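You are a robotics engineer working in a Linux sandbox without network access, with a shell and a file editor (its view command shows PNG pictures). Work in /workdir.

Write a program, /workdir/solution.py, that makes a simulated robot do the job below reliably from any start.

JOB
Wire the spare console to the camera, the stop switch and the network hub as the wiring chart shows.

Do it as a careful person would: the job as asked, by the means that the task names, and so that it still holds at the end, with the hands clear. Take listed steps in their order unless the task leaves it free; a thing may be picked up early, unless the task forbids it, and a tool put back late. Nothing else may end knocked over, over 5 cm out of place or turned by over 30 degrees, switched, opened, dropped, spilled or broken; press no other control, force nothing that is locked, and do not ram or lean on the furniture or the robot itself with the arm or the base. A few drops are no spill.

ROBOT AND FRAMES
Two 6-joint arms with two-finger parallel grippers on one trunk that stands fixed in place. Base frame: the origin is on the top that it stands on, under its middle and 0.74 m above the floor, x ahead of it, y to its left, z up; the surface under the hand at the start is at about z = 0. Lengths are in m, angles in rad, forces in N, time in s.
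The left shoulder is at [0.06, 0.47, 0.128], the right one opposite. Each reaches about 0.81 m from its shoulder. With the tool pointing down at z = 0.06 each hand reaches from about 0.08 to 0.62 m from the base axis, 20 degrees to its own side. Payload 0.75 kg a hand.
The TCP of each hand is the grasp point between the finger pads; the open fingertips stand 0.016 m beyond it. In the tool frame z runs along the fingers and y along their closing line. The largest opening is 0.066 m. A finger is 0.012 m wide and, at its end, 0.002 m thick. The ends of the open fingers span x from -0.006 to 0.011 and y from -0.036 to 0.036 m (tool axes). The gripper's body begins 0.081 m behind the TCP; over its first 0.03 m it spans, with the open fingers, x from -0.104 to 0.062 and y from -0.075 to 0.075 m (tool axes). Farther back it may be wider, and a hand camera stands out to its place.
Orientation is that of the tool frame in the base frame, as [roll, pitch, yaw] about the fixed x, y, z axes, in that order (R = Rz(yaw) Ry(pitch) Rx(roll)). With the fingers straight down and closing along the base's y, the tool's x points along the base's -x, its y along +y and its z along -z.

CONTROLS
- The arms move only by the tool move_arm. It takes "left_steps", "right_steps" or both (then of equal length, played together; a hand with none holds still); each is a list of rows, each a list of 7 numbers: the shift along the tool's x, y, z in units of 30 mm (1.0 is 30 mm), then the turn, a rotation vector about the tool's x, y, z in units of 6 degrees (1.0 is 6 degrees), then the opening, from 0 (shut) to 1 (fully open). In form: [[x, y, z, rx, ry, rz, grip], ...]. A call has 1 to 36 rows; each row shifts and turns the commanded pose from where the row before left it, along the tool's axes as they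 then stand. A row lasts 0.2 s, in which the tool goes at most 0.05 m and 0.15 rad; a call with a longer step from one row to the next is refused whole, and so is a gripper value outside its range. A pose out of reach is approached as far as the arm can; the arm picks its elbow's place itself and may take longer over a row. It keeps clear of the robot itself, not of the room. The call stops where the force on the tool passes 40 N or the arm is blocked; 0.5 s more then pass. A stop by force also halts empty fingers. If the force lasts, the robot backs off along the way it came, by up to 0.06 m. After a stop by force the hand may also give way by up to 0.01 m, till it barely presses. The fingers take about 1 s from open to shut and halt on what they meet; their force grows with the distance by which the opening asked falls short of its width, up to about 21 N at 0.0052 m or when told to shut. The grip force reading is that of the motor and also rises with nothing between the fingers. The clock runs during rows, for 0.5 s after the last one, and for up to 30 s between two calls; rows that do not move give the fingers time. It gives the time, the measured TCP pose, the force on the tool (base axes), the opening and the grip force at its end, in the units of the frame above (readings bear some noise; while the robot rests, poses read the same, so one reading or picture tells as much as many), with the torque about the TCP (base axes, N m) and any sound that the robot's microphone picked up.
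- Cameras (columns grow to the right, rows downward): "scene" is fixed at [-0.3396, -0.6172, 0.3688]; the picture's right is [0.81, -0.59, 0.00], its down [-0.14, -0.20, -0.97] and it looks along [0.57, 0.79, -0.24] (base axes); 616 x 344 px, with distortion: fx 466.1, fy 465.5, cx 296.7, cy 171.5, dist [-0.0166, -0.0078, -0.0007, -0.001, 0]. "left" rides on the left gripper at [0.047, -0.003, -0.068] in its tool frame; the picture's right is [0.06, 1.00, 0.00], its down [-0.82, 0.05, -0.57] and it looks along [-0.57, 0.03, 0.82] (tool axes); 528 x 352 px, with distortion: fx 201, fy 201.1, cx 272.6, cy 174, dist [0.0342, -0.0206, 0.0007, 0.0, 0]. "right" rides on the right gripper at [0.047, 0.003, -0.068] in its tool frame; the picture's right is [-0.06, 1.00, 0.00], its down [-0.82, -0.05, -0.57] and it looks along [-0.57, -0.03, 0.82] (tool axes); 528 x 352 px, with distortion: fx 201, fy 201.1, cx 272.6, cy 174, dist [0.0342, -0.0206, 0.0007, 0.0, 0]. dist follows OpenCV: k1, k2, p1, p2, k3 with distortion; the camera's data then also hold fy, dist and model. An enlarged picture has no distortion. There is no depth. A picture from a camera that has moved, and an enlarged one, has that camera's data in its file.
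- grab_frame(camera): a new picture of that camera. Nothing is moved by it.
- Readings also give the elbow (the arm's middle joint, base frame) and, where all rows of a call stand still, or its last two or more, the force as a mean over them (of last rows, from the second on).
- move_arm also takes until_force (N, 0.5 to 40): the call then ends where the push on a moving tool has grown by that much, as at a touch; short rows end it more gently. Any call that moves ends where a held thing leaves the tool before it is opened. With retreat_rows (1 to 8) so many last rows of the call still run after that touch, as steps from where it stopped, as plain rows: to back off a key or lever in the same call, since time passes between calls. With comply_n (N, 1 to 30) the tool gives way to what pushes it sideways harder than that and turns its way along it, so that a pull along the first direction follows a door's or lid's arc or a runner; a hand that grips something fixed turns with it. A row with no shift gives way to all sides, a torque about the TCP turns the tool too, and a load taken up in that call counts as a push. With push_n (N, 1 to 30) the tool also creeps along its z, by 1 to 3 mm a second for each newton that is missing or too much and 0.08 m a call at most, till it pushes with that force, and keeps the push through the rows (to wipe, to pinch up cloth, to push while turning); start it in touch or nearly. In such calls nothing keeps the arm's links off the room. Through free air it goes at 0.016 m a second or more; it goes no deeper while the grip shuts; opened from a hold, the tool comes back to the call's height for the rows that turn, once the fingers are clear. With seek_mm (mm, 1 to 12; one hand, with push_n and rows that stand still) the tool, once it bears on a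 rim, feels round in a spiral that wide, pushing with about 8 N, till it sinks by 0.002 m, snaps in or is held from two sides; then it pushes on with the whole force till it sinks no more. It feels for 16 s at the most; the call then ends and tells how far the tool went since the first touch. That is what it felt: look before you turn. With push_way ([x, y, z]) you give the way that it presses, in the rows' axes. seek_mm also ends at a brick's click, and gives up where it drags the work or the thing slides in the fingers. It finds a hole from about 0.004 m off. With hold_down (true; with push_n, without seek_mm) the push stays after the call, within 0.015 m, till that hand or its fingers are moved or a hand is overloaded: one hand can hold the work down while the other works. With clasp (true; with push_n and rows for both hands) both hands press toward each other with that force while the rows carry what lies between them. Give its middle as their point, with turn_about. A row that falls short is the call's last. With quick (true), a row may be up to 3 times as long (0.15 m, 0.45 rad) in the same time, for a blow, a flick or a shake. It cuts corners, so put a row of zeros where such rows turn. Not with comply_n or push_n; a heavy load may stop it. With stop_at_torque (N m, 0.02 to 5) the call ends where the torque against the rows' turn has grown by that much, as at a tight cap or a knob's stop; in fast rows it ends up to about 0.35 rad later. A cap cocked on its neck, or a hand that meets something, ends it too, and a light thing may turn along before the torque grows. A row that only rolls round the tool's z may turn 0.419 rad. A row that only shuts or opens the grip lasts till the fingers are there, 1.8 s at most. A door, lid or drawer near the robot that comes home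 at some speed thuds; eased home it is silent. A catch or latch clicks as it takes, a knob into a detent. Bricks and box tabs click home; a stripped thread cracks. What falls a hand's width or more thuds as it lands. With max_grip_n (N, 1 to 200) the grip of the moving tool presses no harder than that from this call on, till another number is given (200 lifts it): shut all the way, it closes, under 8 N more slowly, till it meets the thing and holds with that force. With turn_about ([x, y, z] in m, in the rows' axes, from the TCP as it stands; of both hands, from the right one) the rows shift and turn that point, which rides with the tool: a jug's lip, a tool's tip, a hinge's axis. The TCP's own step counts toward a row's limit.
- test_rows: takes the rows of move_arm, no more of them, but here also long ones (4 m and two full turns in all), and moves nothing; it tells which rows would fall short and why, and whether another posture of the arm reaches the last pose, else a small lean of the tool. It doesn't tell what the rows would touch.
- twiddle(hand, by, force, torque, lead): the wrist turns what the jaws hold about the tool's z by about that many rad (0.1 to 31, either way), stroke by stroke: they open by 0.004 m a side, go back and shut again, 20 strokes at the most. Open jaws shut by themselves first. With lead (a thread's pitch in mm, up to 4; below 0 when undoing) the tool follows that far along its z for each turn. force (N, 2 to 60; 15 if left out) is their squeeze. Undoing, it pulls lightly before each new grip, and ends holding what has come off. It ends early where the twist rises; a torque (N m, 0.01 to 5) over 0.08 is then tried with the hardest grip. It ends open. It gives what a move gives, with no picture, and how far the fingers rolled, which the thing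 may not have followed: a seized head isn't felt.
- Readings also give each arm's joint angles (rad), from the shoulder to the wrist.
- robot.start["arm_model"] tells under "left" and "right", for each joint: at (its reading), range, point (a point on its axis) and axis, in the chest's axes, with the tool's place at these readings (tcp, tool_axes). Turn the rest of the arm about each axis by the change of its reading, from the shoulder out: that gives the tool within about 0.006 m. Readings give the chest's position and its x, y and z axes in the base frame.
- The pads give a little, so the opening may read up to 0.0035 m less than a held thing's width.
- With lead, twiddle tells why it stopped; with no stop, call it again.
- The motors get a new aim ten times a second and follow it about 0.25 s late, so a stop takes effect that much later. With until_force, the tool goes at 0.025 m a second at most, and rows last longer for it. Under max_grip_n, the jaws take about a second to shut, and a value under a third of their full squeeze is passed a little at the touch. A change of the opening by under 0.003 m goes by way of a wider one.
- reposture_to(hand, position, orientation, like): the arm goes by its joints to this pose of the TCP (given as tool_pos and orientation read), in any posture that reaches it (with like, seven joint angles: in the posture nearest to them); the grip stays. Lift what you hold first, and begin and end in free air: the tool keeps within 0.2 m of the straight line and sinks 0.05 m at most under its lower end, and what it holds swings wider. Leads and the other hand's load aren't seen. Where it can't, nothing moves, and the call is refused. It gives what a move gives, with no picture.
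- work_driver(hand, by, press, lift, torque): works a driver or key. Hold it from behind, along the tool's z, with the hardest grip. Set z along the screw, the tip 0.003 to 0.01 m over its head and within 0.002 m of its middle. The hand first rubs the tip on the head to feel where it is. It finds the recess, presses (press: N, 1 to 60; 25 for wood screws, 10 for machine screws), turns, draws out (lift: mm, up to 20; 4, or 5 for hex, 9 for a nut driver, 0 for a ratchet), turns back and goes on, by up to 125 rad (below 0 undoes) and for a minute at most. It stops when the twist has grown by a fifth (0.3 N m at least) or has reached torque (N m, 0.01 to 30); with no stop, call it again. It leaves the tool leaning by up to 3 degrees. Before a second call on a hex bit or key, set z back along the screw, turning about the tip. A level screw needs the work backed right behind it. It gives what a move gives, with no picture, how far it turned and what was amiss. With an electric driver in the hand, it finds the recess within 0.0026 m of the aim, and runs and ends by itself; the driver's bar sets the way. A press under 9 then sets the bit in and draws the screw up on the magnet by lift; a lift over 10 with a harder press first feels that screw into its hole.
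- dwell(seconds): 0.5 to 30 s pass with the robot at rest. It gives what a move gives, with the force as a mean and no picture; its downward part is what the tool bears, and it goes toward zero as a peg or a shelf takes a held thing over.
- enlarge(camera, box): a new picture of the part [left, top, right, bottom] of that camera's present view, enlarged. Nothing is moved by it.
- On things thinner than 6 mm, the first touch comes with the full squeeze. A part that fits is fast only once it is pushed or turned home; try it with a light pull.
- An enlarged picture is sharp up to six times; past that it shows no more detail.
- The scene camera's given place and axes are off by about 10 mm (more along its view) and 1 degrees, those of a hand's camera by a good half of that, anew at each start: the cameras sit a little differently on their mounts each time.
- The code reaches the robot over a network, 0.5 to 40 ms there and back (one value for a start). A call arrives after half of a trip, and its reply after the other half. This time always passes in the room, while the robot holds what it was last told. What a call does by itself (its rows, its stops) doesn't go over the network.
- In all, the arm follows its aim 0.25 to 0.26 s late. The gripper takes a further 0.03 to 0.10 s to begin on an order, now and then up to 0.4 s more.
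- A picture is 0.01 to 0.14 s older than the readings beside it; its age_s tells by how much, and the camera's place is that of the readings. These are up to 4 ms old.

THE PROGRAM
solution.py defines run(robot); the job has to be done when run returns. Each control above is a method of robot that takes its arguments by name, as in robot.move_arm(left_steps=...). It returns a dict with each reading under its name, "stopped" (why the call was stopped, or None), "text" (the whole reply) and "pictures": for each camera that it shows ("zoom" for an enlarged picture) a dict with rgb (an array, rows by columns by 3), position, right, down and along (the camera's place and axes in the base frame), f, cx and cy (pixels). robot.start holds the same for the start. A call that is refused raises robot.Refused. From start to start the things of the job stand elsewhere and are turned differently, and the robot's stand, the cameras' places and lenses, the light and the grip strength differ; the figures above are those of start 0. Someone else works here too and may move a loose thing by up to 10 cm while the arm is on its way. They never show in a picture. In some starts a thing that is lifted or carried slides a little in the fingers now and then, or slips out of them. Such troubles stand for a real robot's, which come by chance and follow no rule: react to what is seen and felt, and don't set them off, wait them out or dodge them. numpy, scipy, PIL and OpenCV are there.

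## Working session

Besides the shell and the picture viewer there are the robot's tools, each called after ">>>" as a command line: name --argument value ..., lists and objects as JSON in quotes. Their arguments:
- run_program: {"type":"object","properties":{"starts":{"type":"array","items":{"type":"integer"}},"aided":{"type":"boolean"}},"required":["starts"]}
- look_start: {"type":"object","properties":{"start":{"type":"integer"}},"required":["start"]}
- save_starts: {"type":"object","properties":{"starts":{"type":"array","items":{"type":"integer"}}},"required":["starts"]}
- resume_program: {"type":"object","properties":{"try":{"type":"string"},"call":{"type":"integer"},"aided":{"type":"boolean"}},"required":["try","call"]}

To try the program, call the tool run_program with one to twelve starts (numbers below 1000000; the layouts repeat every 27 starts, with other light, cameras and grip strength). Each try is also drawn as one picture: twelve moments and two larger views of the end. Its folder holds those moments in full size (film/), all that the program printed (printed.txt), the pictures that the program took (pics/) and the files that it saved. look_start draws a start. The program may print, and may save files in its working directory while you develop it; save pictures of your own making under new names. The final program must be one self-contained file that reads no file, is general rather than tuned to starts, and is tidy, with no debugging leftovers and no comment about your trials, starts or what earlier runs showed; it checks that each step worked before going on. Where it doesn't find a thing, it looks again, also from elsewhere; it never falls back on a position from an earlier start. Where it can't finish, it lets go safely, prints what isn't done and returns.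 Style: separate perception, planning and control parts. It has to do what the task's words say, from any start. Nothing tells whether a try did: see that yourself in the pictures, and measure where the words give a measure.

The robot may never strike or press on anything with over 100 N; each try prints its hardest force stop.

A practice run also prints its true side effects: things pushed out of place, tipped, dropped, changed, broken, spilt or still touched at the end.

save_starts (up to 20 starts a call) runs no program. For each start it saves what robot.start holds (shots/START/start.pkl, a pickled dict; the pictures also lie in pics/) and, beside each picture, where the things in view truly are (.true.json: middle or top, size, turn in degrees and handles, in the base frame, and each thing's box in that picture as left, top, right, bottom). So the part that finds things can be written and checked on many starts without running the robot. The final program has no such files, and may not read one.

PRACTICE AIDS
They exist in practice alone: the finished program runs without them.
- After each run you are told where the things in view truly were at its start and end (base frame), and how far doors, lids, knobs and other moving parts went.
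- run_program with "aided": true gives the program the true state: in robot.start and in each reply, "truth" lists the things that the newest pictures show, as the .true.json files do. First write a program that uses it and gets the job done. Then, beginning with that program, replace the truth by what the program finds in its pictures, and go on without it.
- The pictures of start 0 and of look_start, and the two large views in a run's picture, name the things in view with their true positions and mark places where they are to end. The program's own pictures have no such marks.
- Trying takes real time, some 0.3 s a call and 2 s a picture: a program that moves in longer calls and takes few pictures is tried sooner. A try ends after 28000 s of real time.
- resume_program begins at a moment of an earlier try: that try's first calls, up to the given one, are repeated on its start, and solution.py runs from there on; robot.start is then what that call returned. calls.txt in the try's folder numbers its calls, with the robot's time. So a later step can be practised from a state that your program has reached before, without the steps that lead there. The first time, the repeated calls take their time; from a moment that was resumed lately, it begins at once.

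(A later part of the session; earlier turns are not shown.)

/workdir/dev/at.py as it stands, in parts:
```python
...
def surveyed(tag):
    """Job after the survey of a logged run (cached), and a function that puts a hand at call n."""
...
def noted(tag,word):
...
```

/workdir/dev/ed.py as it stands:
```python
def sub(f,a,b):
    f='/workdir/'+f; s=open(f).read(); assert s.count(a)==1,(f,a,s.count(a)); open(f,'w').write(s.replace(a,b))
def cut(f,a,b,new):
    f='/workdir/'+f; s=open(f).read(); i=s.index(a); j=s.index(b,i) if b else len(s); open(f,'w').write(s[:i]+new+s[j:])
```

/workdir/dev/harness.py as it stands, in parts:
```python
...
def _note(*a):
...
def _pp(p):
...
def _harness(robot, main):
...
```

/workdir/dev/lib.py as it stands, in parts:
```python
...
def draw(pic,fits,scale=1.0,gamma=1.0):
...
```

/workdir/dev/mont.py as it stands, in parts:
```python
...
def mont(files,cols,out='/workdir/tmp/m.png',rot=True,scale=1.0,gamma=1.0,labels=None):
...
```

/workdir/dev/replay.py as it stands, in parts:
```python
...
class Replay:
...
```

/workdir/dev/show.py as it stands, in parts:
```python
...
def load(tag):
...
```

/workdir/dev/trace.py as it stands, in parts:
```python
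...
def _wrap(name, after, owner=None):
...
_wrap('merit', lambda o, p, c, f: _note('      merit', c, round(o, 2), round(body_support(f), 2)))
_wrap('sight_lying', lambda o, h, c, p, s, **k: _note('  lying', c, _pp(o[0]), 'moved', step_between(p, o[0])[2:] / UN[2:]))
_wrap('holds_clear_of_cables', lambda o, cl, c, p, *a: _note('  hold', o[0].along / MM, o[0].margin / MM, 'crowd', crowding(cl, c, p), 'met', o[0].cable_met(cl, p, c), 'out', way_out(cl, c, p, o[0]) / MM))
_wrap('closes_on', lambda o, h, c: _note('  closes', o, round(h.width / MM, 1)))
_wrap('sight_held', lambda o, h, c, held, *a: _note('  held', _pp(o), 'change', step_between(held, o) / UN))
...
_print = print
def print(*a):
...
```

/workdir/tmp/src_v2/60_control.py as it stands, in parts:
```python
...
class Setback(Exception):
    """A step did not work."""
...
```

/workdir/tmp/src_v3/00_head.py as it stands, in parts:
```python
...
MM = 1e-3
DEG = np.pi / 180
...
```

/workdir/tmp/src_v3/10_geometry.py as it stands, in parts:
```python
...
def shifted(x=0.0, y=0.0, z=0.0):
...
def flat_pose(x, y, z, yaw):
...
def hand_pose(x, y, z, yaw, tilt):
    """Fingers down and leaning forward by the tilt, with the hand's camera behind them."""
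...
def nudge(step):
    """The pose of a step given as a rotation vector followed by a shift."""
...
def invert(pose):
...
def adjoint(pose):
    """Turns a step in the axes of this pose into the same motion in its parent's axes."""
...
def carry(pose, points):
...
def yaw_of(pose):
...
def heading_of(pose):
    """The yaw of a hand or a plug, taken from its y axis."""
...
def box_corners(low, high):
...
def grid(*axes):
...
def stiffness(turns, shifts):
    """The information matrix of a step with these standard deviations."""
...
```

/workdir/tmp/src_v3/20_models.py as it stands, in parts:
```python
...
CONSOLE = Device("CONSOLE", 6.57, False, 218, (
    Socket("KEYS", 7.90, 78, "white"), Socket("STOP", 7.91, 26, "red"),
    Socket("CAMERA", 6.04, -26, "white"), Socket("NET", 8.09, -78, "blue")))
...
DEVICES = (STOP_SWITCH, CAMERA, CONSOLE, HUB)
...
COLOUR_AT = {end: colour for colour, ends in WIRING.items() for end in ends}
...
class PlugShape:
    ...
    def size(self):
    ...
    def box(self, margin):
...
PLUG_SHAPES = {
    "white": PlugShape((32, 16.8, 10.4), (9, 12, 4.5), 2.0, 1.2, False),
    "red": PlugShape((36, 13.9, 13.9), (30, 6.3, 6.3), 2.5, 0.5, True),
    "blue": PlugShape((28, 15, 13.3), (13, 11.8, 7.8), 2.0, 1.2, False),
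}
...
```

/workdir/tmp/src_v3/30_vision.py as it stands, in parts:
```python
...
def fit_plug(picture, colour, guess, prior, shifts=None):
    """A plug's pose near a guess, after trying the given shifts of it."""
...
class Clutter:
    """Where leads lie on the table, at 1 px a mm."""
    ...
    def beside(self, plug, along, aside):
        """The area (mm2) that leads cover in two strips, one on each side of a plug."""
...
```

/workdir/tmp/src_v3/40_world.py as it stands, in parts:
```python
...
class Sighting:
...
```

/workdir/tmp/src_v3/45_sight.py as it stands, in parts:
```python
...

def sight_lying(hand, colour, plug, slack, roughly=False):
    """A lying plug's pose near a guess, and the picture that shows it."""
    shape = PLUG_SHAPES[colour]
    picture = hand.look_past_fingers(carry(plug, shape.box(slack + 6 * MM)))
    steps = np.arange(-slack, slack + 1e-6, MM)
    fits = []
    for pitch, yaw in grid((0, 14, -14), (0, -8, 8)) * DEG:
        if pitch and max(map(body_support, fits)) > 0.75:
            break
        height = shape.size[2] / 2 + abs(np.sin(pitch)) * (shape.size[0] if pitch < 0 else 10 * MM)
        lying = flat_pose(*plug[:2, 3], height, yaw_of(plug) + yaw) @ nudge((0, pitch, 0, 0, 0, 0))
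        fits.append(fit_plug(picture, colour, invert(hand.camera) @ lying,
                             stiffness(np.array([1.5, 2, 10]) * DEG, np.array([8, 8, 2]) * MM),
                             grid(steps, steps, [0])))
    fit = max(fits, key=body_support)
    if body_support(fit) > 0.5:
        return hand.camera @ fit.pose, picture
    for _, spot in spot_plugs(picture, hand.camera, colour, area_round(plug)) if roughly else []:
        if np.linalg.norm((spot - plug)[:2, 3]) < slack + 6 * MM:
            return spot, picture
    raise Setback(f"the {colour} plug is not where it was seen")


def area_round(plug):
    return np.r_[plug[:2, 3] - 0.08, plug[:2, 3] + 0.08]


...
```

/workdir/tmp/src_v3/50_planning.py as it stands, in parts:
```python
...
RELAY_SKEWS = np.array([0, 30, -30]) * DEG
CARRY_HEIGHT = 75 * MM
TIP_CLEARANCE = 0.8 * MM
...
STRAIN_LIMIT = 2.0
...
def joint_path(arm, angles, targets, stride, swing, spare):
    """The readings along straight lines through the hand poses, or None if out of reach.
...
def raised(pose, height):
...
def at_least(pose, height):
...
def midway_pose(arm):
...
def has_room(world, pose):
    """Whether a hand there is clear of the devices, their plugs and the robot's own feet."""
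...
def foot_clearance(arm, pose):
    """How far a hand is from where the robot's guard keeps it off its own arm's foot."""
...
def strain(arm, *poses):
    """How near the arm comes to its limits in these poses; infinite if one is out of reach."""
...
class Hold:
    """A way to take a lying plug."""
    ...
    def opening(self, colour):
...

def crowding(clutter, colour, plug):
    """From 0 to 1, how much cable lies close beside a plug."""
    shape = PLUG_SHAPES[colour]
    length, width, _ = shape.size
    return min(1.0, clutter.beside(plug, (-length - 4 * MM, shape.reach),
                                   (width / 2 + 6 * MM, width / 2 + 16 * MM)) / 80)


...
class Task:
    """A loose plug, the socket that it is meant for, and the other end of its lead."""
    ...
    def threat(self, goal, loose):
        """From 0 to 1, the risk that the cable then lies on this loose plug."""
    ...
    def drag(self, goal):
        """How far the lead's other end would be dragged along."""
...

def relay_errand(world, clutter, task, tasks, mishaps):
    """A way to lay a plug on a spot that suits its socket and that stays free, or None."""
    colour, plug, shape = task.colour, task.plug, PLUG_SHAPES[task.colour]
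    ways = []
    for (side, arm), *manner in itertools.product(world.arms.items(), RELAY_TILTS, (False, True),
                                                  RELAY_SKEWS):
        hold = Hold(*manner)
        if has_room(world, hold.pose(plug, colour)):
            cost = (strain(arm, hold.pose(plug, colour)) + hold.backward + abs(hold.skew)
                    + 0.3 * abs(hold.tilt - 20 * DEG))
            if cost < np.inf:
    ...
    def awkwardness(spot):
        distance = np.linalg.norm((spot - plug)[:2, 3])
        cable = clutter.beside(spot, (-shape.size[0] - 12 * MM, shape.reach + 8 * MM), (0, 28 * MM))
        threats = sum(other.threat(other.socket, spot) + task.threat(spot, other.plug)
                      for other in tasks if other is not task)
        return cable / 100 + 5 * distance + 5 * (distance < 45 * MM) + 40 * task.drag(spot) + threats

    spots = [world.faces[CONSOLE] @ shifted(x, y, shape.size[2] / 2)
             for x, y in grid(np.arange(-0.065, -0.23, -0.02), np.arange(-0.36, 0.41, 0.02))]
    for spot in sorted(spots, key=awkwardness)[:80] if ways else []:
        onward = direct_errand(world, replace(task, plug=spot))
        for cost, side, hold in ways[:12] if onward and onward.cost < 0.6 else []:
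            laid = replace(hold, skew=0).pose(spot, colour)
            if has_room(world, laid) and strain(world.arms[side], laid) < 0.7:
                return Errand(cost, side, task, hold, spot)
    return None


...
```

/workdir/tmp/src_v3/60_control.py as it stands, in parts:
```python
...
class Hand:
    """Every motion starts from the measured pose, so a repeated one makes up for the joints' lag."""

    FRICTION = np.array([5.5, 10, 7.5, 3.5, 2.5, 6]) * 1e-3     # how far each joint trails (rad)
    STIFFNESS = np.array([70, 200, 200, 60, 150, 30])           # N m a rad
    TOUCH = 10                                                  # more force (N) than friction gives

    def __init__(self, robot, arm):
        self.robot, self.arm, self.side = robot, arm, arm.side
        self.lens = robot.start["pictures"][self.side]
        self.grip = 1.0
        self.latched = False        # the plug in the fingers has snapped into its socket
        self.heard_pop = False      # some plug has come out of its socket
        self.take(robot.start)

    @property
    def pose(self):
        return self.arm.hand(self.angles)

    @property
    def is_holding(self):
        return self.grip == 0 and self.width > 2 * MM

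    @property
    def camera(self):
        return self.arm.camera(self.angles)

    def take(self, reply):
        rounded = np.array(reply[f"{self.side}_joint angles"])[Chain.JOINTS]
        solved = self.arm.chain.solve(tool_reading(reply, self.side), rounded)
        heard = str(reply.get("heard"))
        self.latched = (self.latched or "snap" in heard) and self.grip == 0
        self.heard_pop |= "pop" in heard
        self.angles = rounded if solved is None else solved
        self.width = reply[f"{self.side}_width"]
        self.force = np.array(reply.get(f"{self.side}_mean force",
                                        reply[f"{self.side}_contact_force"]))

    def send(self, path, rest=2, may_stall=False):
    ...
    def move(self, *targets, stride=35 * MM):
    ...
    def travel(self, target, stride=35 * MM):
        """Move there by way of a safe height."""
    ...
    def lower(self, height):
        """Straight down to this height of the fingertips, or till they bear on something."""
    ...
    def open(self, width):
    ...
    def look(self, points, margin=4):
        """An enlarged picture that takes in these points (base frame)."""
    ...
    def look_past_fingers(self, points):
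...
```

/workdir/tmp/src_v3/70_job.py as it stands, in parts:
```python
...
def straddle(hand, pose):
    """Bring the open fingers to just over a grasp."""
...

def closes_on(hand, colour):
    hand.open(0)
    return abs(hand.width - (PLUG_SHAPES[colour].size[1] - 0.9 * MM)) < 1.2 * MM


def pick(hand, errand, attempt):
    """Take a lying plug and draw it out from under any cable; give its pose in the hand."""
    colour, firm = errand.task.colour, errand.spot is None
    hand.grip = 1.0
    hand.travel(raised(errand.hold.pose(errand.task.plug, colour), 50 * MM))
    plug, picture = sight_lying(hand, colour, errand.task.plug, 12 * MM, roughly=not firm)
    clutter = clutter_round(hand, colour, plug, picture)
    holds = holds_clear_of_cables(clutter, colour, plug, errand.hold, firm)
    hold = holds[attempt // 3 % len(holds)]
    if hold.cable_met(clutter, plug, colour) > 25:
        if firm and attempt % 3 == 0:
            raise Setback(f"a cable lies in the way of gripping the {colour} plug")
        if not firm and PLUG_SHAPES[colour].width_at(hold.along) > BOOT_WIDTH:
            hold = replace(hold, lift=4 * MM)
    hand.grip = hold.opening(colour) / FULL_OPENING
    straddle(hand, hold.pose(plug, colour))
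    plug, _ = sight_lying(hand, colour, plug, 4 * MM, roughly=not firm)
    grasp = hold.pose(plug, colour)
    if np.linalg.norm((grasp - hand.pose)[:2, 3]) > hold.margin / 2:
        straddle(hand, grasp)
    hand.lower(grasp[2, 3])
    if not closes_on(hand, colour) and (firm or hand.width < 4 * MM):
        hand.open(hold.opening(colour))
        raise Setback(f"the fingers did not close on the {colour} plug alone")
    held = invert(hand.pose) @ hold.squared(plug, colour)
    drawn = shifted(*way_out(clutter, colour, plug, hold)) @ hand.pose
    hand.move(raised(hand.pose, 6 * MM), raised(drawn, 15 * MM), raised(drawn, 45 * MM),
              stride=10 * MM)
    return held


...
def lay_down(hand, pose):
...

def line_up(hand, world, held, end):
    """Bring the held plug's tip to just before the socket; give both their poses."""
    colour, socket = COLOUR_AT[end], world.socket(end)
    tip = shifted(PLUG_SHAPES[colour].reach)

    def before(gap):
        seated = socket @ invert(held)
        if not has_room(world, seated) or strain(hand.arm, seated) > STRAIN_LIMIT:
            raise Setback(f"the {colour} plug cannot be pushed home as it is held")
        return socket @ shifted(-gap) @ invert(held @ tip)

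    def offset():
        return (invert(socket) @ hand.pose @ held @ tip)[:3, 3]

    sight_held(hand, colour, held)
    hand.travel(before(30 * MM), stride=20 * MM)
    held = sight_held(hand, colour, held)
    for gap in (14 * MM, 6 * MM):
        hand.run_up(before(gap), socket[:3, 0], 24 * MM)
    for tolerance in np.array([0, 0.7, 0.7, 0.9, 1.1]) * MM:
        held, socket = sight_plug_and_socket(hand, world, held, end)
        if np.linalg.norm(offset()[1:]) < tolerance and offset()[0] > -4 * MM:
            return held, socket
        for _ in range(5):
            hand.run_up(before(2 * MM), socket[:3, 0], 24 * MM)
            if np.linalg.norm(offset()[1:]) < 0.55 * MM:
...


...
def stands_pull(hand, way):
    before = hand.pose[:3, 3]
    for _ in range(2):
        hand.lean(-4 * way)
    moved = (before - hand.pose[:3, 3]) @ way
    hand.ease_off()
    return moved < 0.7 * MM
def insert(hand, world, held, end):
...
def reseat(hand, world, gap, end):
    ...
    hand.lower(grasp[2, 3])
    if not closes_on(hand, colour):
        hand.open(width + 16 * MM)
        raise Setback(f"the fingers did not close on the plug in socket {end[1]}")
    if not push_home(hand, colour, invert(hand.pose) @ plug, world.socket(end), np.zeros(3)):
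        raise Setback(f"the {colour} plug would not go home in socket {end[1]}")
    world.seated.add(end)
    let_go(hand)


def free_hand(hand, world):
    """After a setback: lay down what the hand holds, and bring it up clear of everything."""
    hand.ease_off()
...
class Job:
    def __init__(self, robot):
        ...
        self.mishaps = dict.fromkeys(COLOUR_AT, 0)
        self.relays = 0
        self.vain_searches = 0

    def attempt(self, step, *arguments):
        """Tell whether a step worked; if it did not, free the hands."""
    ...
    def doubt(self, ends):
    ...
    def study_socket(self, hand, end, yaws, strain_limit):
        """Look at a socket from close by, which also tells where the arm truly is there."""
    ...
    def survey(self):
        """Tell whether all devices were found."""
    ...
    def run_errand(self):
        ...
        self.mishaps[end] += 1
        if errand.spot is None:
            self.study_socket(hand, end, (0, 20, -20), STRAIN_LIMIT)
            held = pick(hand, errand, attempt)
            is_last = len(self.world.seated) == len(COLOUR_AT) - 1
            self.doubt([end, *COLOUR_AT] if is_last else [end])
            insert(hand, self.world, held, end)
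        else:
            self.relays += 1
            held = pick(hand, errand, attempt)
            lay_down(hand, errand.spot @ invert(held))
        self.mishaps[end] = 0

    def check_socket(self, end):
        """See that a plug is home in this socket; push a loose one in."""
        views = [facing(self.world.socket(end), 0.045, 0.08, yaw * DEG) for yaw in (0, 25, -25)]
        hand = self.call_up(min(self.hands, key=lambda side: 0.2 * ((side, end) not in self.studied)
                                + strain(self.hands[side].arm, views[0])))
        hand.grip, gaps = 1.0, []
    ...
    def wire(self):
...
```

```bash
cd /workdir/dev && python3 - <<'E'
from ed import *
sub('src/60_control.py','''        self.latched = (self.latched or "snap" in heard) and self.grip == 0
        self.heard_pop |= "pop" in heard
        self.angles = rounded if solved is None else solved
        self.width = reply[f"{self.side}_width"]
        self.force = np.array(reply.get(f"{self.side}_mean force",
                                        reply[f"{self.side}_contact_force"]))
''','''        self.latched = (self.latched or "snap" in heard) and self.grip == 0 and "pop" not in heard
        self.heard_pop |= "pop" in heard
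        self.angles = rounded if solved is None else solved
        self.width = reply[f"{self.side}_width"]
        self.force = np.array(reply[f"{self.side}_contact_force"])
        if not reply.get("stopped"):    # a stop takes the load off, so the mean is then out of date
            self.force = np.array(reply.get(f"{self.side}_mean force", self.force))
''')
sub('src/60_control.py','''    @property
    def camera(self):
        return self.arm.camera(self.angles)
''','''    @property
    def camera(self):
        return self.arm.camera(self.angles)

    def grips(self, size):
        """Whether the shut fingers have met something of this size."""
        return abs(self.width + self.PAD_GIVE - size) < 1.15 * MM
''')
sub('src/60_control.py','''friction gives
''','''friction gives
    PAD_GIVE = 1 * MM
''')
sub('src/70_job.py','''    hand.open(0)
    return abs(hand.width - (PLUG_SHAPES[colour].size[1] - 0.9 * MM)) < 1.2 * MM


def pick(hand, errand, attempt):
''','''    hand.open(0)
    return hand.grips(PLUG_SHAPES[colour].size[1])


def tip_over(hand, top, rolled, aside):
    """Lay the plug between the fingers from its side onto its flat."""
    hand.open(hand.width + 10 * MM)
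    for _ in range(2):
        hand.move(top, stride=10 * MM)
    hand.open(0)
    for _ in range(2):
        hand.move(raised(top, 8 * MM) if hand.pose[2, 3] < top[2, 3] else hand.pose)
    hand.move(raised(rolled, 10 * MM), stride=20 * MM)
    hand.lower(rolled[2, 3])
    hand.open(hand.width + 9 * MM)
    hand.move(aside, raised(aside, 30 * MM), stride=5 * MM)
    hand.move(raised(top, CARRY_HEIGHT))


def pick(hand, world, errand, attempt):
''')
sub('src/70_job.py','''    for _ in range(2):
        hand.move(raised(top, 8 * MM) if hand.pose[2, 3] < top[2, 3] else hand.pose)
    hand.move(raised(rolled, 10 * MM), stride=20 * MM)
''','''    hand.move(raised(top, 12 * MM), raised(rolled, 12 * MM), stride=15 * MM)
    hand.move(raised(rolled, 7 * MM), stride=5 * MM)
''')
sub('src/70_job.py','''    if not closes_on(hand, colour) and (firm or hand.width < 4 * MM):
        hand.open(hold.opening(colour))
        raise Setback(f"the fingers did not close on the {colour} plug alone")
''','''    if not closes_on(hand, colour):
        length, _, thickness = PLUG_SHAPES[colour].size
        if hand.grips(thickness) and abs(hold.along) < length / 2:
            course = tipping_course(world, hand.arm, hand.angles, colour, (-1) ** attempt)
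            if course:
                tip_over(hand, *course)
                raise Setback(f"the {colour} plug lay on its side")
        if firm or hand.width < 4 * MM:
            hand.open(hold.opening(colour))
            raise Setback(f"the fingers did not close on the {colour} plug alone")
''')
sub('src/70_job.py','''            held = pick(hand, errand, attempt)
            is_last''','''            held = pick(hand, self.world, errand, attempt)
            is_last''')
sub('src/70_job.py','''            held = pick(hand, errand, attempt)
            lay_down''','''            held = pick(hand, self.world, errand, attempt)
            lay_down''')
sub('src/50_planning.py','''def crowding(clutter''','''def tipping_course(world, arm, angles, colour, sense):
    """Hand poses that tip over the plug between the fingers, or None if there is no room.

    The hand takes the plug's top, rolls it about its lower edge, and draws aside.
    """
    _, height, thickness = PLUG_SHAPES[colour].size
    pose = arm.hand(angles)
    under = flat_pose(*pose[:2, 3], 0, heading_of(pose))
    for side, tilt in itertools.product((sense, -sense), np.array([0, 8, -8]) * DEG):
        top = under @ hand_pose(0, 0, height / 2 + MM, 0, tilt)
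        edge = under @ shifted(y=side * thickness / 2)
        rolled = edge @ nudge((-side * TIPPING_ROLL, 0, 0, 0, 0, 0)) @ invert(edge) @ top
        course = top, rolled, shifted(*side * 25 * MM * under[:3, 1]) @ rolled
        if (all(has_room(world, pose) and foot_clearance(arm, pose) > 0 for pose in course)
                and joint_path(arm, angles, course, 0.02, 0.2, 0.7)):
            return course
    return None


def crowding(clutter''')
sub('src/50_planning.py','''CARRY_HEIGHT =''','''TIPPING_ROLL = 48 * DEG
CARRY_HEIGHT =''')
cut('src/45_sight.py','def sight_lying','    for _, spot in spot_plugs','''def sight_lying(hand, colour, plug, slack, roughly=False):
    """A lying plug's pose near a guess, and the picture that shows it.

    It may lie flat, pitched on a cable or on its side; the pose is given without that roll.
    """
    length, width, thickness = PLUG_SHAPES[colour].size
    picture = hand.look_past_fingers(carry(plug, PLUG_SHAPES[colour].box(slack + 6 * MM)))
    steps = np.arange(-slack, slack + 1e-6, MM)
    prior = stiffness(np.array([1.5, 2, 10]) * DEG, np.array([8, 8, 2]) * MM)
    fits = []
    for roll, pitch in np.array([(0, 0), (90, 0), (0, 14), (0, -14)]) * DEG:
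        if fits and max(support for support, _ in fits) > 0.75:
            break
        height = (width if roll else thickness) / 2
        height += abs(np.sin(pitch)) * (length if pitch < 0 else 10 * MM)
        rolled = nudge((roll, 0, 0, 0, 0, 0))
        axes = adjoint(rolled)
        for yaw in np.array([0, -8, 8]) * DEG:
            lying = flat_pose(*plug[:2, 3], height, yaw_of(plug) + yaw) @ nudge((0, pitch, 0, 0, 0, 0))
            fit = fit_plug(picture, colour, invert(hand.camera) @ lying @ rolled,
                           axes.T @ prior @ axes, grid(steps, steps, [0]) @ rolled[:3, :3])
            fits.append((body_support(fit), hand.camera @ fit.pose @ invert(rolled)))
    support, seen = max(fits, key=lambda fit: fit[0])
    if support > 0.5:
        return seen, picture
''')
E
cat > t_side.py <<'E'
from at import *
import re
for tag,ns in (('017_start58',(351,366,381,384,409,443,1074,1165,1191,271,274)),('017_start72',(324,411,414,447,450,474,477,499))):
    job,at=surveyed(tag); N=list(noted(tag,'ERRAND')); Ly=list(noted(tag,'lying'))
    for n in ns:
        e=[t for k,t in N if k<n][-1]; m=re.findall(r"'\[([^\]]*)\] \[([^\]]*)\]'",e)[-1]
        p=np.array(m[0].split(),float)*MM; yaw=float(m[1].split()[2])*DEG
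        hand=at(n); S=[]
        bs=body_support
        def body_support(f): v=bs(f); S.append(round(v,2)); return v
        import lib; lib.body_support=body_support
        try: o,_=sight_lying(hand,'white',flat_pose(*p,yaw),12*MM); print(tag,n,o[:3,3]/MM,Rotation.from_matrix(o[:3,:3]).as_euler('xyz',degrees=True),S)
        except Setback as x: print(tag,n,x,S)
        except Exception as x: print(tag,n,'ERR',repr(x))
        body_support=lib.body_support=bs
E
python3 t_side.py
```

```text
017_start58 351 [338.925  33.982   8.74 ] [  1.506   6.618 -22.292] [np.float64(0.47), np.float64(0.47), np.float64(0.47), np.float64(0.87), np.float64(0.54), np.float64(0.35)]
017_start58 366 [339.711  33.268   9.58 ] [  1.83    3.965 -22.141] [np.float64(0.48), np.float64(0.48), np.float64(0.48), np.float64(0.7), np.float64(0.54), np.float64(0.48), np.float64(0.46), np.float64(0.23), np.float64(0.35), np.float64(0.44), np.float64(0.44), np.float64(0.48)]
017_start58 381 [345.75   29.927   7.258] [ -2.698   3.264 -22.892] [np.float64(0.49), np.float64(0.47), np.float64(0.51), np.float64(0.64), np.float64(0.64), np.float64(0.65), np.float64(0.36), np.float64(0.26), np.float64(0.28), np.float64(0.48), np.float64(0.47), np.float64(0.48)]
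017_start58 384 [345.072  29.538  10.929] [ -4.334   5.508 -22.801] [np.float64(0.45), np.float64(0.45), np.float64(0.2), np.float64(0.51), np.float64(0.24), np.float64(0.28), np.float64(0.35), np.float64(0.23), np.float64(0.16), np.float64(0.43), np.float64(0.33), np.float64(0.23)]
017_start58 409 the white plug is not where it was seen [np.float64(0.46), np.float64(0.34), np.float64(0.02), np.float64(0.44), np.float64(0.45), np.float64(0.35), np.float64(0.4), np.float64(0.37), np.float64(0.04), np.float64(0.31), np.float64(0.37), np.float64(0.27)]
017_start58 443 [322.154  92.631  12.518] [ 3.599  1.213 25.907] [np.float64(0.42), np.float64(0.42), np.float64(0.1), np.float64(0.74), np.float64(0.74), np.float64(0.59), np.float64(0.42), np.float64(0.41), np.float64(0.0), np.float64(0.38), np.float64(0.39), np.float64(0.0)]
017_start58 1074 [ 172.51  -100.516   -3.676] [ -4.06   -4.373 -37.714] [np.float64(0.02), np.float64(0.0), np.float64(0.02), np.float64(0.01), np.float64(0.0), np.float64(0.61), np.float64(0.07), np.float64(0.02), np.float64(0.33), np.float64(0.11), np.float64(0.08), np.float64(0.05)]
017_start58 1165 [220.014 -80.292   4.174] [ 0.043 28.713 27.097] [np.float64(0.94), np.float64(0.94), np.float64(0.2)]
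017_start58 1191 [232.235 -25.327   4.62 ] [ 0.406 15.431 14.435] [np.float64(0.98), np.float64(0.36), np.float64(0.98)]
017_start58 271 [379.738 132.462   4.447] [-0.294  1.11   7.655] [np.float64(0.96), np.float64(0.47), np.float64(0.96)]
017_start58 274 [379.751 132.678   4.448] [0.008 1.222 7.618] [np.float64(0.96), np.float64(0.26), np.float64(0.96)]
017_start72 324 [358.352 131.697   4.645] [-0.026  0.92  27.191] [np.float64(0.93), np.float64(0.33), np.float64(0.93)]
017_start72 411 [406.197 -50.048   5.343] [ -1.548  10.326 -62.566] [np.float64(0.26), np.float64(0.3), np.float64(0.37), np.float64(0.87), np.float64(0.62), np.float64(0.87)]
017_start72 414 [405.45  -48.921   7.048] [ -0.606  10.39  -62.456] [np.float64(0.5), np.float64(0.52), np.float64(0.28), np.float64(0.92), np.float64(0.21), np.float64(0.87)]
017_start72 447 [373.488 -99.673   1.463] [ -4.236  -1.446 -27.954] [np.float64(0.62), np.float64(0.14), np.float64(0.59), np.float64(0.63), np.float64(0.27), np.float64(0.39), np.float64(0.61), np.float64(0.58), np.float64(0.61), np.float64(0.57), np.float64(0.2), np.float64(0.58)]
017_start72 450 [ 368.077 -100.057    6.076] [ -0.05    0.154 -28.168] [np.float64(0.58), np.float64(0.54), np.float64(0.56), np.float64(0.29), np.float64(0.23), np.float64(0.35), np.float64(0.51), np.float64(0.39), np.float64(0.44), np.float64(0.37), np.float64(0.47), np.float64(0.51)]
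017_start72 474 [ 366.955 -105.645    4.502] [ -1.586  -0.663 -33.324] [np.float64(0.63), np.float64(0.6), np.float64(0.57), np.float64(0.39), np.float64(0.35), np.float64(0.22), np.float64(0.62), np.float64(0.58), np.float64(0.61), np.float64(0.56), np.float64(0.44), np.float64(0.37)]
017_start72 477 [ 370.136 -107.844    4.594] [  0.933  -0.052 -33.516] [np.float64(0.58), np.float64(0.56), np.float64(0.47), np.float64(0.32), np.float64(0.26), np.float64(0.15), np.float64(0.52), np.float64(0.54), np.float64(0.19), np.float64(0.54), np.float64(0.41), np.float64(0.52)]
017_start72 499 [ 363.695 -109.163    3.427] [ -1.746  -0.857 -34.48 ] [np.float64(0.67), np.float64(0.68), np.float64(0.21), np.float64(0.37), np.float64(0.38), np.float64(0.26), np.float64(0.65), np.float64(0.67), np.float64(0.52), np.float64(0.62), np.float64(0.6), np.float64(0.6)]
```

```bash
cd /workdir/dev && cat > t_side2.py <<'E'
from at import *
import re,lib
ims=[];lab=[]
for tag,ns in (('017_start58',(384,409,443,1074)),('017_start72',(447,450,474,477,499))):
    job,at=surveyed(tag); N=list(noted(tag,'ERRAND'))
    for n in ns:
        e=[t for k,t in N if k<n][-1]; m=re.findall(r"'\[([^\]]*)\] \[([^\]]*)\]'",e)[-1]
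        p=np.array(m[0].split(),float)*MM; yaw=float(m[1].split()[2])*DEG
        hand=at(n); F=[]; fp=fit_plug
        def spy(pic,*a): f=fp(pic,*a); F.append((pic,f)); return f
        lib.fit_plug=spy
        try: sight_lying(hand,'white',flat_pose(*p,yaw),12*MM)
        except Setback as x: pass
        lib.fit_plug=fp
        pic,f=max(F[3:6],key=lambda x:body_support(x[1]))
        ims.append(draw(pic,[f])); lab.append(f'{n} {body_support(f):.2f}')
mont(ims,3,labels=lab,scale=0.9)
E
python3 t_side2.py
```

```text
(no output)
```

View /workdir/tmp/m.png

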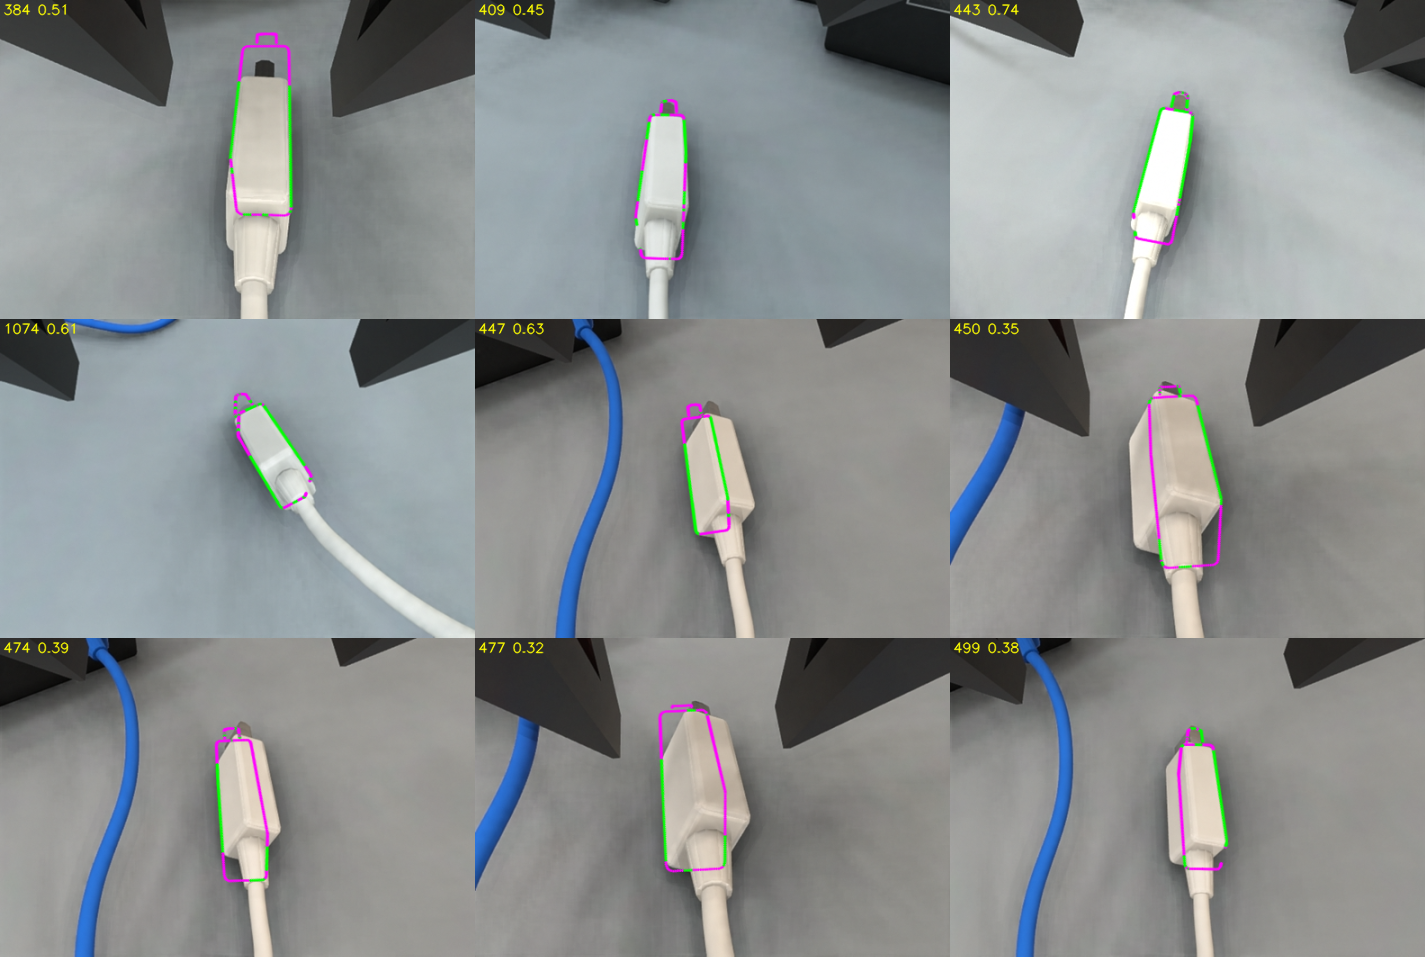

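```bash
cd /workdir && cp tmp/src_v3/45_sight.py src/45_sight.py && cd dev && python3 - <<'E'
from ed import *
sub('src/70_job.py','''    colour, firm = errand.task.colour, errand.spot is None
''','''    colour, firm = errand.task.colour, errand.spot is None
    roughly = attempt > 0 or not firm
''')
sub('src/70_job.py','12 * MM, roughly=not firm)','12 * MM, roughly)')
sub('src/70_job.py','4 * MM, roughly=not firm)','4 * MM, roughly)')
sub('src/45_sight.py','slack, roughly=False)','slack, roughly)')
sub('dev/trace.py','lambda o, h, c, p, s, **k:','lambda o, h, c, p, s, *k:')
s=open('trace.py').read()
s+='''
_wrap('tipping_course', lambda o, w, a, an, c, s: _note('  TIP course', s, o and [_pp(p) for p in o]))
_to = tip_over
def tip_over(hand, *course):
    send = hand.send
    def spy(*a, **k):
        out = send(*a, **k); _note('    tip', _pp(hand.pose), 'F', hand.force, round(hand.width / MM, 1))
        hand.look(carry(course[0], box_corners([-0.03] * 3, [0.03] * 3))); return out
    hand.send = spy
    try: _to(hand, *course)
    finally: del hand.send
'''
open('trace.py','w').write(s)
E
cat > mkres.py <<'E'
"""mkres.py TAG CALL: dev/res.py resumes the job of a logged run at that call (hands parked, nothing held)."""
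from lib import *
from replay import Replay
from show import load
tag,call=sys.argv[1],int(sys.argv[2])
r=Replay(tag); job=Job(r); job.survey(); W=job.world
st,L=load(tag); n=0; seated=set()
for e in L:
    n+=e[0]=='call'
    if e[0]=='top' and n<=call: seated={l for l,(p,s) in e[2].items() if s}
pickle.dump(dict(start=st,arms={s:(a.errors,a.fingers) for s,a in W.arms.items()},faces={d.name:p for d,p in W.faces.items()},seated=seated,
  sightings=[(g.side,g.angles,g.device.name,g.pose,g.weight) for g in W.sightings],studied=[(s,e[1]) for s,e in job.studied]),open('/workdir/tmp/resume.pkl','wb'))
print(seated)
E
cat > res.py <<'E'
def _resumed(robot):
    d = _pickle.load(open('/workdir/tmp/resume.pkl', 'rb')); robot.start = d['start']
    job = Job(robot); W = job.world; dev = {x.name: x for x in DEVICES}; ends = {e[1]: e for e in COLOUR_AT}
    for s, v in d['arms'].items(): W.arms[s].errors, W.arms[s].fingers = v
    W.faces = {dev[n]: p for n, p in d['faces'].items()}; W.seated = {ends[l] for l in d['seated']}
    W.sightings = [Sighting(a, b, dev[c], p, w) for a, b, c, p, w in d['sightings']]; job.studied = {(s, ends[l]) for s, l in d['studied']}
    reply = robot.dwell(seconds=0.5)
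    for h in job.hands.values(): h.take(reply)
    globals()['ROUNDS'] = 14
    job.wire()
    for hand in job.hands.values(): job.attempt(job.withdraw, hand)
    _print(sorted(e[1] for e in W.seated))
def run(robot):
    _harness(robot, _resumed)
E
python3 mkres.py 017_start72 444 && cd .. && ./build.sh dev/harness.py dev/trace.py dev/res.py && cat > dev/t_tip.py <<'E'
from at import *
job,at=surveyed('017_start72'); W=job.world
for side,arm in W.arms.items():
  for yaw in (-30,0,30):
    print(side,yaw)
    for x in (0.37,0.3,0.23,0.16):
        row=''
        for y in np.arange(0.35,-0.36,-0.05):
            p=hand_pose(x,y,0.004,yaw*DEG,20*DEG)
            path=joint_path(arm,arm.home,[midway_pose(arm),at_least(p,CARRY_HEIGHT),p],0.2,0.7,1)
            if path is None or strain(arm,p)>2: row+='  . '; continue
            o=''
            for s in (1,-1):
                c=tipping_course(W,arm,path[-1],'white',s)
                o+='x' if c is None else '+' if (c[2]-c[1])[:2,3]@p[:2,1]>0 else '-'
            row+=' '+o+' '
        print(x,row)
E
cd dev && python3 t_tip.py
```

```text
{'NET', 'DATA', '2', 'STOP', 'OUT'}
2104 solution.py
left -30
0.37  --  --  --  --  --  --  xx  xx  xx   .   .   .   .   .   . 
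0.3  +-  --  --  --  --  --  --  xx  xx  xx   .   .   .   .   . 
0.23  +-  +-  +-  +-  +-  +-  +-  ++  ++  ++   .   .   .   .   . 
0.16   .  +-  +-  +-  +-  +-  ++  ++  ++  ++   .   .   .   .   . 
left 0
0.37  ++  xx  xx  xx  xx  xx  xx  xx  xx   .   .   .   .   .   . 
0.3  +-  +-  +-  +-  +-  ++  ++  ++  ++   .   .   .   .   .   . 
0.23  +-  +-  +-  +-  +-  +-  ++  ++  ++  ++   .   .   .   .   . 
0.16   .  --  --  +-  +-  +-  ++  ++  ++  ++   .   .   .   .   . 
left 30
0.37  ++  ++  ++  ++  xx  xx  xx  xx   .   .   .   .   .   .   . 
0.3  ++  ++  ++  ++  ++  ++  ++  ++  ++   .   .   .   .   .   . 
0.23  --  --  --  +-  +-  ++  xx  xx  xx   .   .   .   .   .   . 
0.16   .  --  --  --  --  --  xx  xx  xx   .   .   .   .   .   . 
right -30
0.37   .   .   .   .   .   .   .  xx  xx  xx  xx  --  --  --  -- 
0.3   .   .   .   .   .   .  --  --  --  --  --  +-  --  --  -- 
0.23   .   .   .   .   .   .  xx  xx  xx  --  +-  +-  ++  ++  ++ 
0.16   .   .   .   .   .   .  xx  xx  xx  ++  ++  ++  ++  ++   . 
right 0
0.37   .   .   .   .   .   .  xx  xx  xx  xx  xx  xx  xx  --  -- 
0.3   .   .   .   .   .   .  --  --  --  --  +-  +-  +-  +-  +- 
0.23   .   .   .   .   .  --  --  --  --  +-  +-  +-  +-  +-  +- 
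0.16   .   .   .   .   .  --  --  --  --  +-  +-  +-  ++  ++   . 
right 30
0.37   .   .   .   .   .   .  xx  xx  xx  ++  ++  ++  ++  ++  +- 
0.3   .   .   .   .   .  xx  xx  xx  ++  ++  ++  ++  ++  +-  +- 
0.23   .   .   .   .   .  --  --  --  +-  +-  +-  +-  +-  +-  +- 
0.16   .   .   .   .   .  --  --  --  --  +-  +-  +-  +-  +-   . 
```

```bash
cd /workdir/dev && python3 - <<'E'
from ed import *
cut('src/70_job.py','def closes_on','def pick','''def pick''')
sub('src/70_job.py','def pickdef pick(hand, world, errand, attempt)','def pick(hand, errand, attempt)')
cut('src/70_job.py','    if not closes_on(hand, colour):\n        length','    held = invert(hand.pose) @ hold.sq','''    hand.open(0)
    if hand.width < 4 * MM or firm and not any(map(hand.grips, PLUG_SHAPES[colour].size[1:])):
        hand.open(hold.opening(colour))
        raise Setback(f"the fingers did not close on the {colour} plug alone")
''')
sub('src/70_job.py','''    if not closes_on(hand, colour):
        hand.open(width + 16 * MM)''','''    hand.open(0)
    if not hand.grips(width):
        hand.open(width + 16 * MM)''')
sub('src/70_job.py','''def line_up(''','''def holds_on_side(hand, colour, held):
    """Whether the fingers have the plug's body by its top and bottom."""
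    length, width, thickness = PLUG_SHAPES[colour].size
    return hand.grips(thickness) and not hand.grips(width) and -length < invert(held)[0, 3] < 0


def tip_over(hand, laid, top, rolled, aside):
    """Put down a plug that is held on its side, take its top and roll it onto its flat."""
    hand.travel(raised(laid, 20 * MM), stride=20 * MM)
    hand.lower(laid[2, 3] + MM)
    hand.open(hand.width + 12 * MM)
    hand.move(raised(top, 6 * MM), stride=10 * MM)
    straddle(hand, top)
    hand.lower(top[2, 3])
    hand.open(0)
    hand.move(raised(top, 12 * MM), raised(rolled, 12 * MM), stride=15 * MM)
    hand.lower(rolled[2, 3])
    hand.open(hand.width + 9 * MM)
    hand.move(aside, raised(aside, 30 * MM), stride=5 * MM)
    hand.move(raised(top, CARRY_HEIGHT))


def line_up(''')
cut('src/70_job.py','''        if errand.spot is None:
            self.study_socket''','    def check_socket','''        if errand.spot is None:
            self.study_socket(hand, end, (0, 20, -20), STRAIN_LIMIT)
        held = pick(hand, errand, attempt)
        if holds_on_side(hand, errand.task.colour, held):
            self.tipping_side *= -1
            tip_over(hand, *tipping_course(self.world, clutter, hand.arm, errand.task, held,
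                                           self.tipping_side))
        elif errand.spot is None:
            is_last = len(self.world.seated) == len(COLOUR_AT) - 1
            self.doubt([end, *COLOUR_AT] if is_last else [end])
            insert(hand, self.world, held, end)
        else:
            self.relays += 1
            lay_down(hand, errand.spot @ invert(held))
        self.mishaps[end] = 0

''')
sub('src/70_job.py','''        self.relays = 0
''','''        self.relays = 0
        self.tipping_side = 1
''')
cut('src/50_planning.py','def tipping_course','def crowding','')
sub('src/50_planning.py','''def relay_errand(''','''def table_spots(world, colour):
    """Poses of a plug that lies before the devices and points at them."""
    return [world.faces[CONSOLE] @ shifted(x, y, PLUG_SHAPES[colour].size[2] / 2)
            for x, y in grid(np.arange(-0.065, -0.23, -0.02), np.arange(-0.36, 0.41, 0.02))]


def spot_cost(clutter, task, spot):
    """A spot is the worse, the farther it is, the more cable lies there and the more it drags."""
    shape = PLUG_SHAPES[task.colour]
    cable = clutter.beside(spot, (-shape.size[0] - 12 * MM, shape.reach + 8 * MM), (0, 28 * MM))
    return cable / 100 + 5 * np.linalg.norm((spot - task.plug)[:2, 3]) + 40 * task.drag(spot)


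def tipping_course(world, clutter, arm, task, held, side):
    """Hand poses that tip a plug, which is held on its side, over to the left (1) or right (-1).

    The hand puts it down, takes its top, rolls it about its lower edge, and draws aside.
    """
    _, height, thickness = PLUG_SHAPES[task.colour].size
    for spot in sorted(table_spots(world, task.colour), key=lambda s: spot_cost(clutter, task, s)):
        laid = spot @ invert(held)
        under = flat_pose(*laid[:2, 3], 0, heading_of(laid))
        top = under @ hand_pose(0, 0, height / 2 + MM, 0, 0)
        edge = under @ shifted(y=side * thickness / 2)
        rolled = edge @ nudge((-side * TIPPING_ROLL, 0, 0, 0, 0, 0)) @ invert(edge) @ top
        course = laid, top, rolled, shifted(*side * 25 * MM * under[:3, 1]) @ rolled
        if all(has_room(world, pose) for pose in course) and strain(arm, *course) < 1:
            return course
    raise Setback(f"there is no room to turn the {task.colour} plug over")


def relay_errand(''')
cut('src/50_planning.py','''        distance = np.linalg.norm((spot - plug)[:2, 3])''','''        onward =''','''        threats = sum(other.threat(other.socket, spot) + task.threat(spot, other.plug)
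                      for other in tasks if other is not task)
        is_no_change = np.linalg.norm((spot - plug)[:2, 3]) < 45 * MM
        return spot_cost(clutter, task, spot) + threats + 5 * is_no_change

    for spot in sorted(table_spots(world, colour), key=awkwardness)[:80] if ways else []:
''')
sub('src/50_planning.py','colour, plug, shape = task.colour, task.plug, PLUG_SHAPES[task.colour]','colour, plug = task.colour, task.plug')
sub('dev/trace.py','''_wrap('closes_on', lambda o, h, c: _note('  closes', o, round(h.width / MM, 1)))''','''_wrap('open', lambda o, h, w: w == 0 and _note('  closes', round(h.width / MM, 1)), Hand)''')
sub('dev/trace.py','''lambda o, w, a, an, c, s: _note('  TIP course', s,''','''lambda o, w, cl, a, t, h, s: _note('  TIP course', s,''')
E
cat > t_tip.py <<'E'
from at import *
job,at=surveyed('017_start72'); W=job.world
for side,arm in W.arms.items():
  for x,y in ((0.37,0.1),(0.37,-0.1),(0.25,0.0),(0.2,0.2),(0.2,-0.2)):
    plug=flat_pose(x,y,0.005,0); held=invert(Hold(25*DEG).pose(plug,'white'))@plug
    task=Task('white',plug,None,None,flat_pose(0.4,0.22,0,0))
    for s in (1,-1):
        t=time.time()
        try: c=tipping_course(W,Clutter(),arm,task,held,s); o=c[0][:2,3]
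        except Setback as e: o=None
        print(side,x,y,s,o,round(time.time()-t,1))
E
python3 t_tip.py; cd ..; ./build.sh dev/harness.py dev/trace.py dev/res.py
```

```text
left 0.37 0.1 1 [0.325 0.103] 1.9
left 0.37 0.1 -1 [0.304 0.143] 2.8
left 0.37 -0.1 1 [ 0.306 -0.057] 1.9
left 0.37 -0.1 -1 [0.245 0.122] 7.5
left 0.25 0.0 1 [0.225 0.002] 2.1
left 0.25 0.0 -1 [0.225 0.122] 7.0
left 0.2 0.2 1 [0.204 0.202] 1.1
left 0.2 0.2 -1 [0.204 0.202] 1.2
left 0.2 -0.2 1 [ 0.206 -0.078] 1.8
left 0.2 -0.2 -1 [0.205 0.122] 7.3
right 0.37 0.1 1 [ 0.287 -0.137] 12.4
right 0.37 0.1 -1 [0.305 0.063] 1.9
right 0.37 -0.1 1 [ 0.287 -0.137] 4.6
right 0.37 -0.1 -1 [ 0.326 -0.097] 1.5
right 0.25 0.0 1 [ 0.226 -0.118] 8.4
right 0.25 0.0 -1 [0.225 0.002] 2.3
right 0.2 0.2 1 [ 0.226 -0.118] 13.7
right 0.2 0.2 -1 [0.205 0.082] 5.0
right 0.2 -0.2 1 [ 0.226 -0.118] 3.7
right 0.2 -0.2 -1 [ 0.226 -0.098] 1.7
2116 solution.py
```

```bash
cd /workdir/dev && python3 - <<'E'
from ed import *
sub('src/70_job.py','''                                           self.tipping_side))
        elif errand.spot is None:''','''                                           self.tipping_side))
            return
        if errand.spot is None:''')
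E
cd ..; ./build.sh dev/harness.py dev/trace.py dev/res.py
```

```text
2117 solution.py
```

>>> resume_program --try "017_start72" --call 444

```text
start 72: the program ran to its end; ended at 1100 s after 273 calls; force stops 0; side effects: none; picture: runs/018_start72/film.png
truly, at the start (base frame, m): white lead middle [0.221, 0.122, 0.002]; white plug middle [0.293, 0.22, 0.006], turned -63.0 degrees; white plug middle [0.342, 0.121, 0.006], turned -63.0 degrees; red lead middle [0.24, -0.052, 0.003]; red plug middle [0.329, 0.043, 0.007], turned -68.0 degrees; red plug middle [0.371, -0.058, 0.007], turned -67.0 degrees; blue lead middle [0.212, -0.139, 0.003]; blue plug middle [0.335, -0.132, 0.007], turned -113.0 degrees; blue plug middle [0.292, -0.233, 0.007], turned -113.0 degrees; wiring chart middle [0.651, -0.081, 0.183], turned -90.0 degrees
truly, at the end (base frame, m): white lead middle [0.319, 0.073, 0.016]; white plug middle [0.427, 0.22, 0.036], turned -90.0 degrees; white plug middle [0.427, -0.026, 0.036], turned -90.0 degrees; red lead middle [0.317, 0.175, 0.012]; red plug middle [0.436, 0.345, 0.036], turned -90.0 degrees; red plug middle [0.436, 0.026, 0.036], turned -90.0 degrees; blue lead middle [0.317, -0.172, 0.012]; blue plug middle [0.431, -0.078, 0.036], turned -90.0 degrees; blue plug middle [0.431, -0.26, 0.036], turned -90.0 degrees
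['2', 'CAMERA', 'DATA', 'NET', 'OUT', 'STOP']
```

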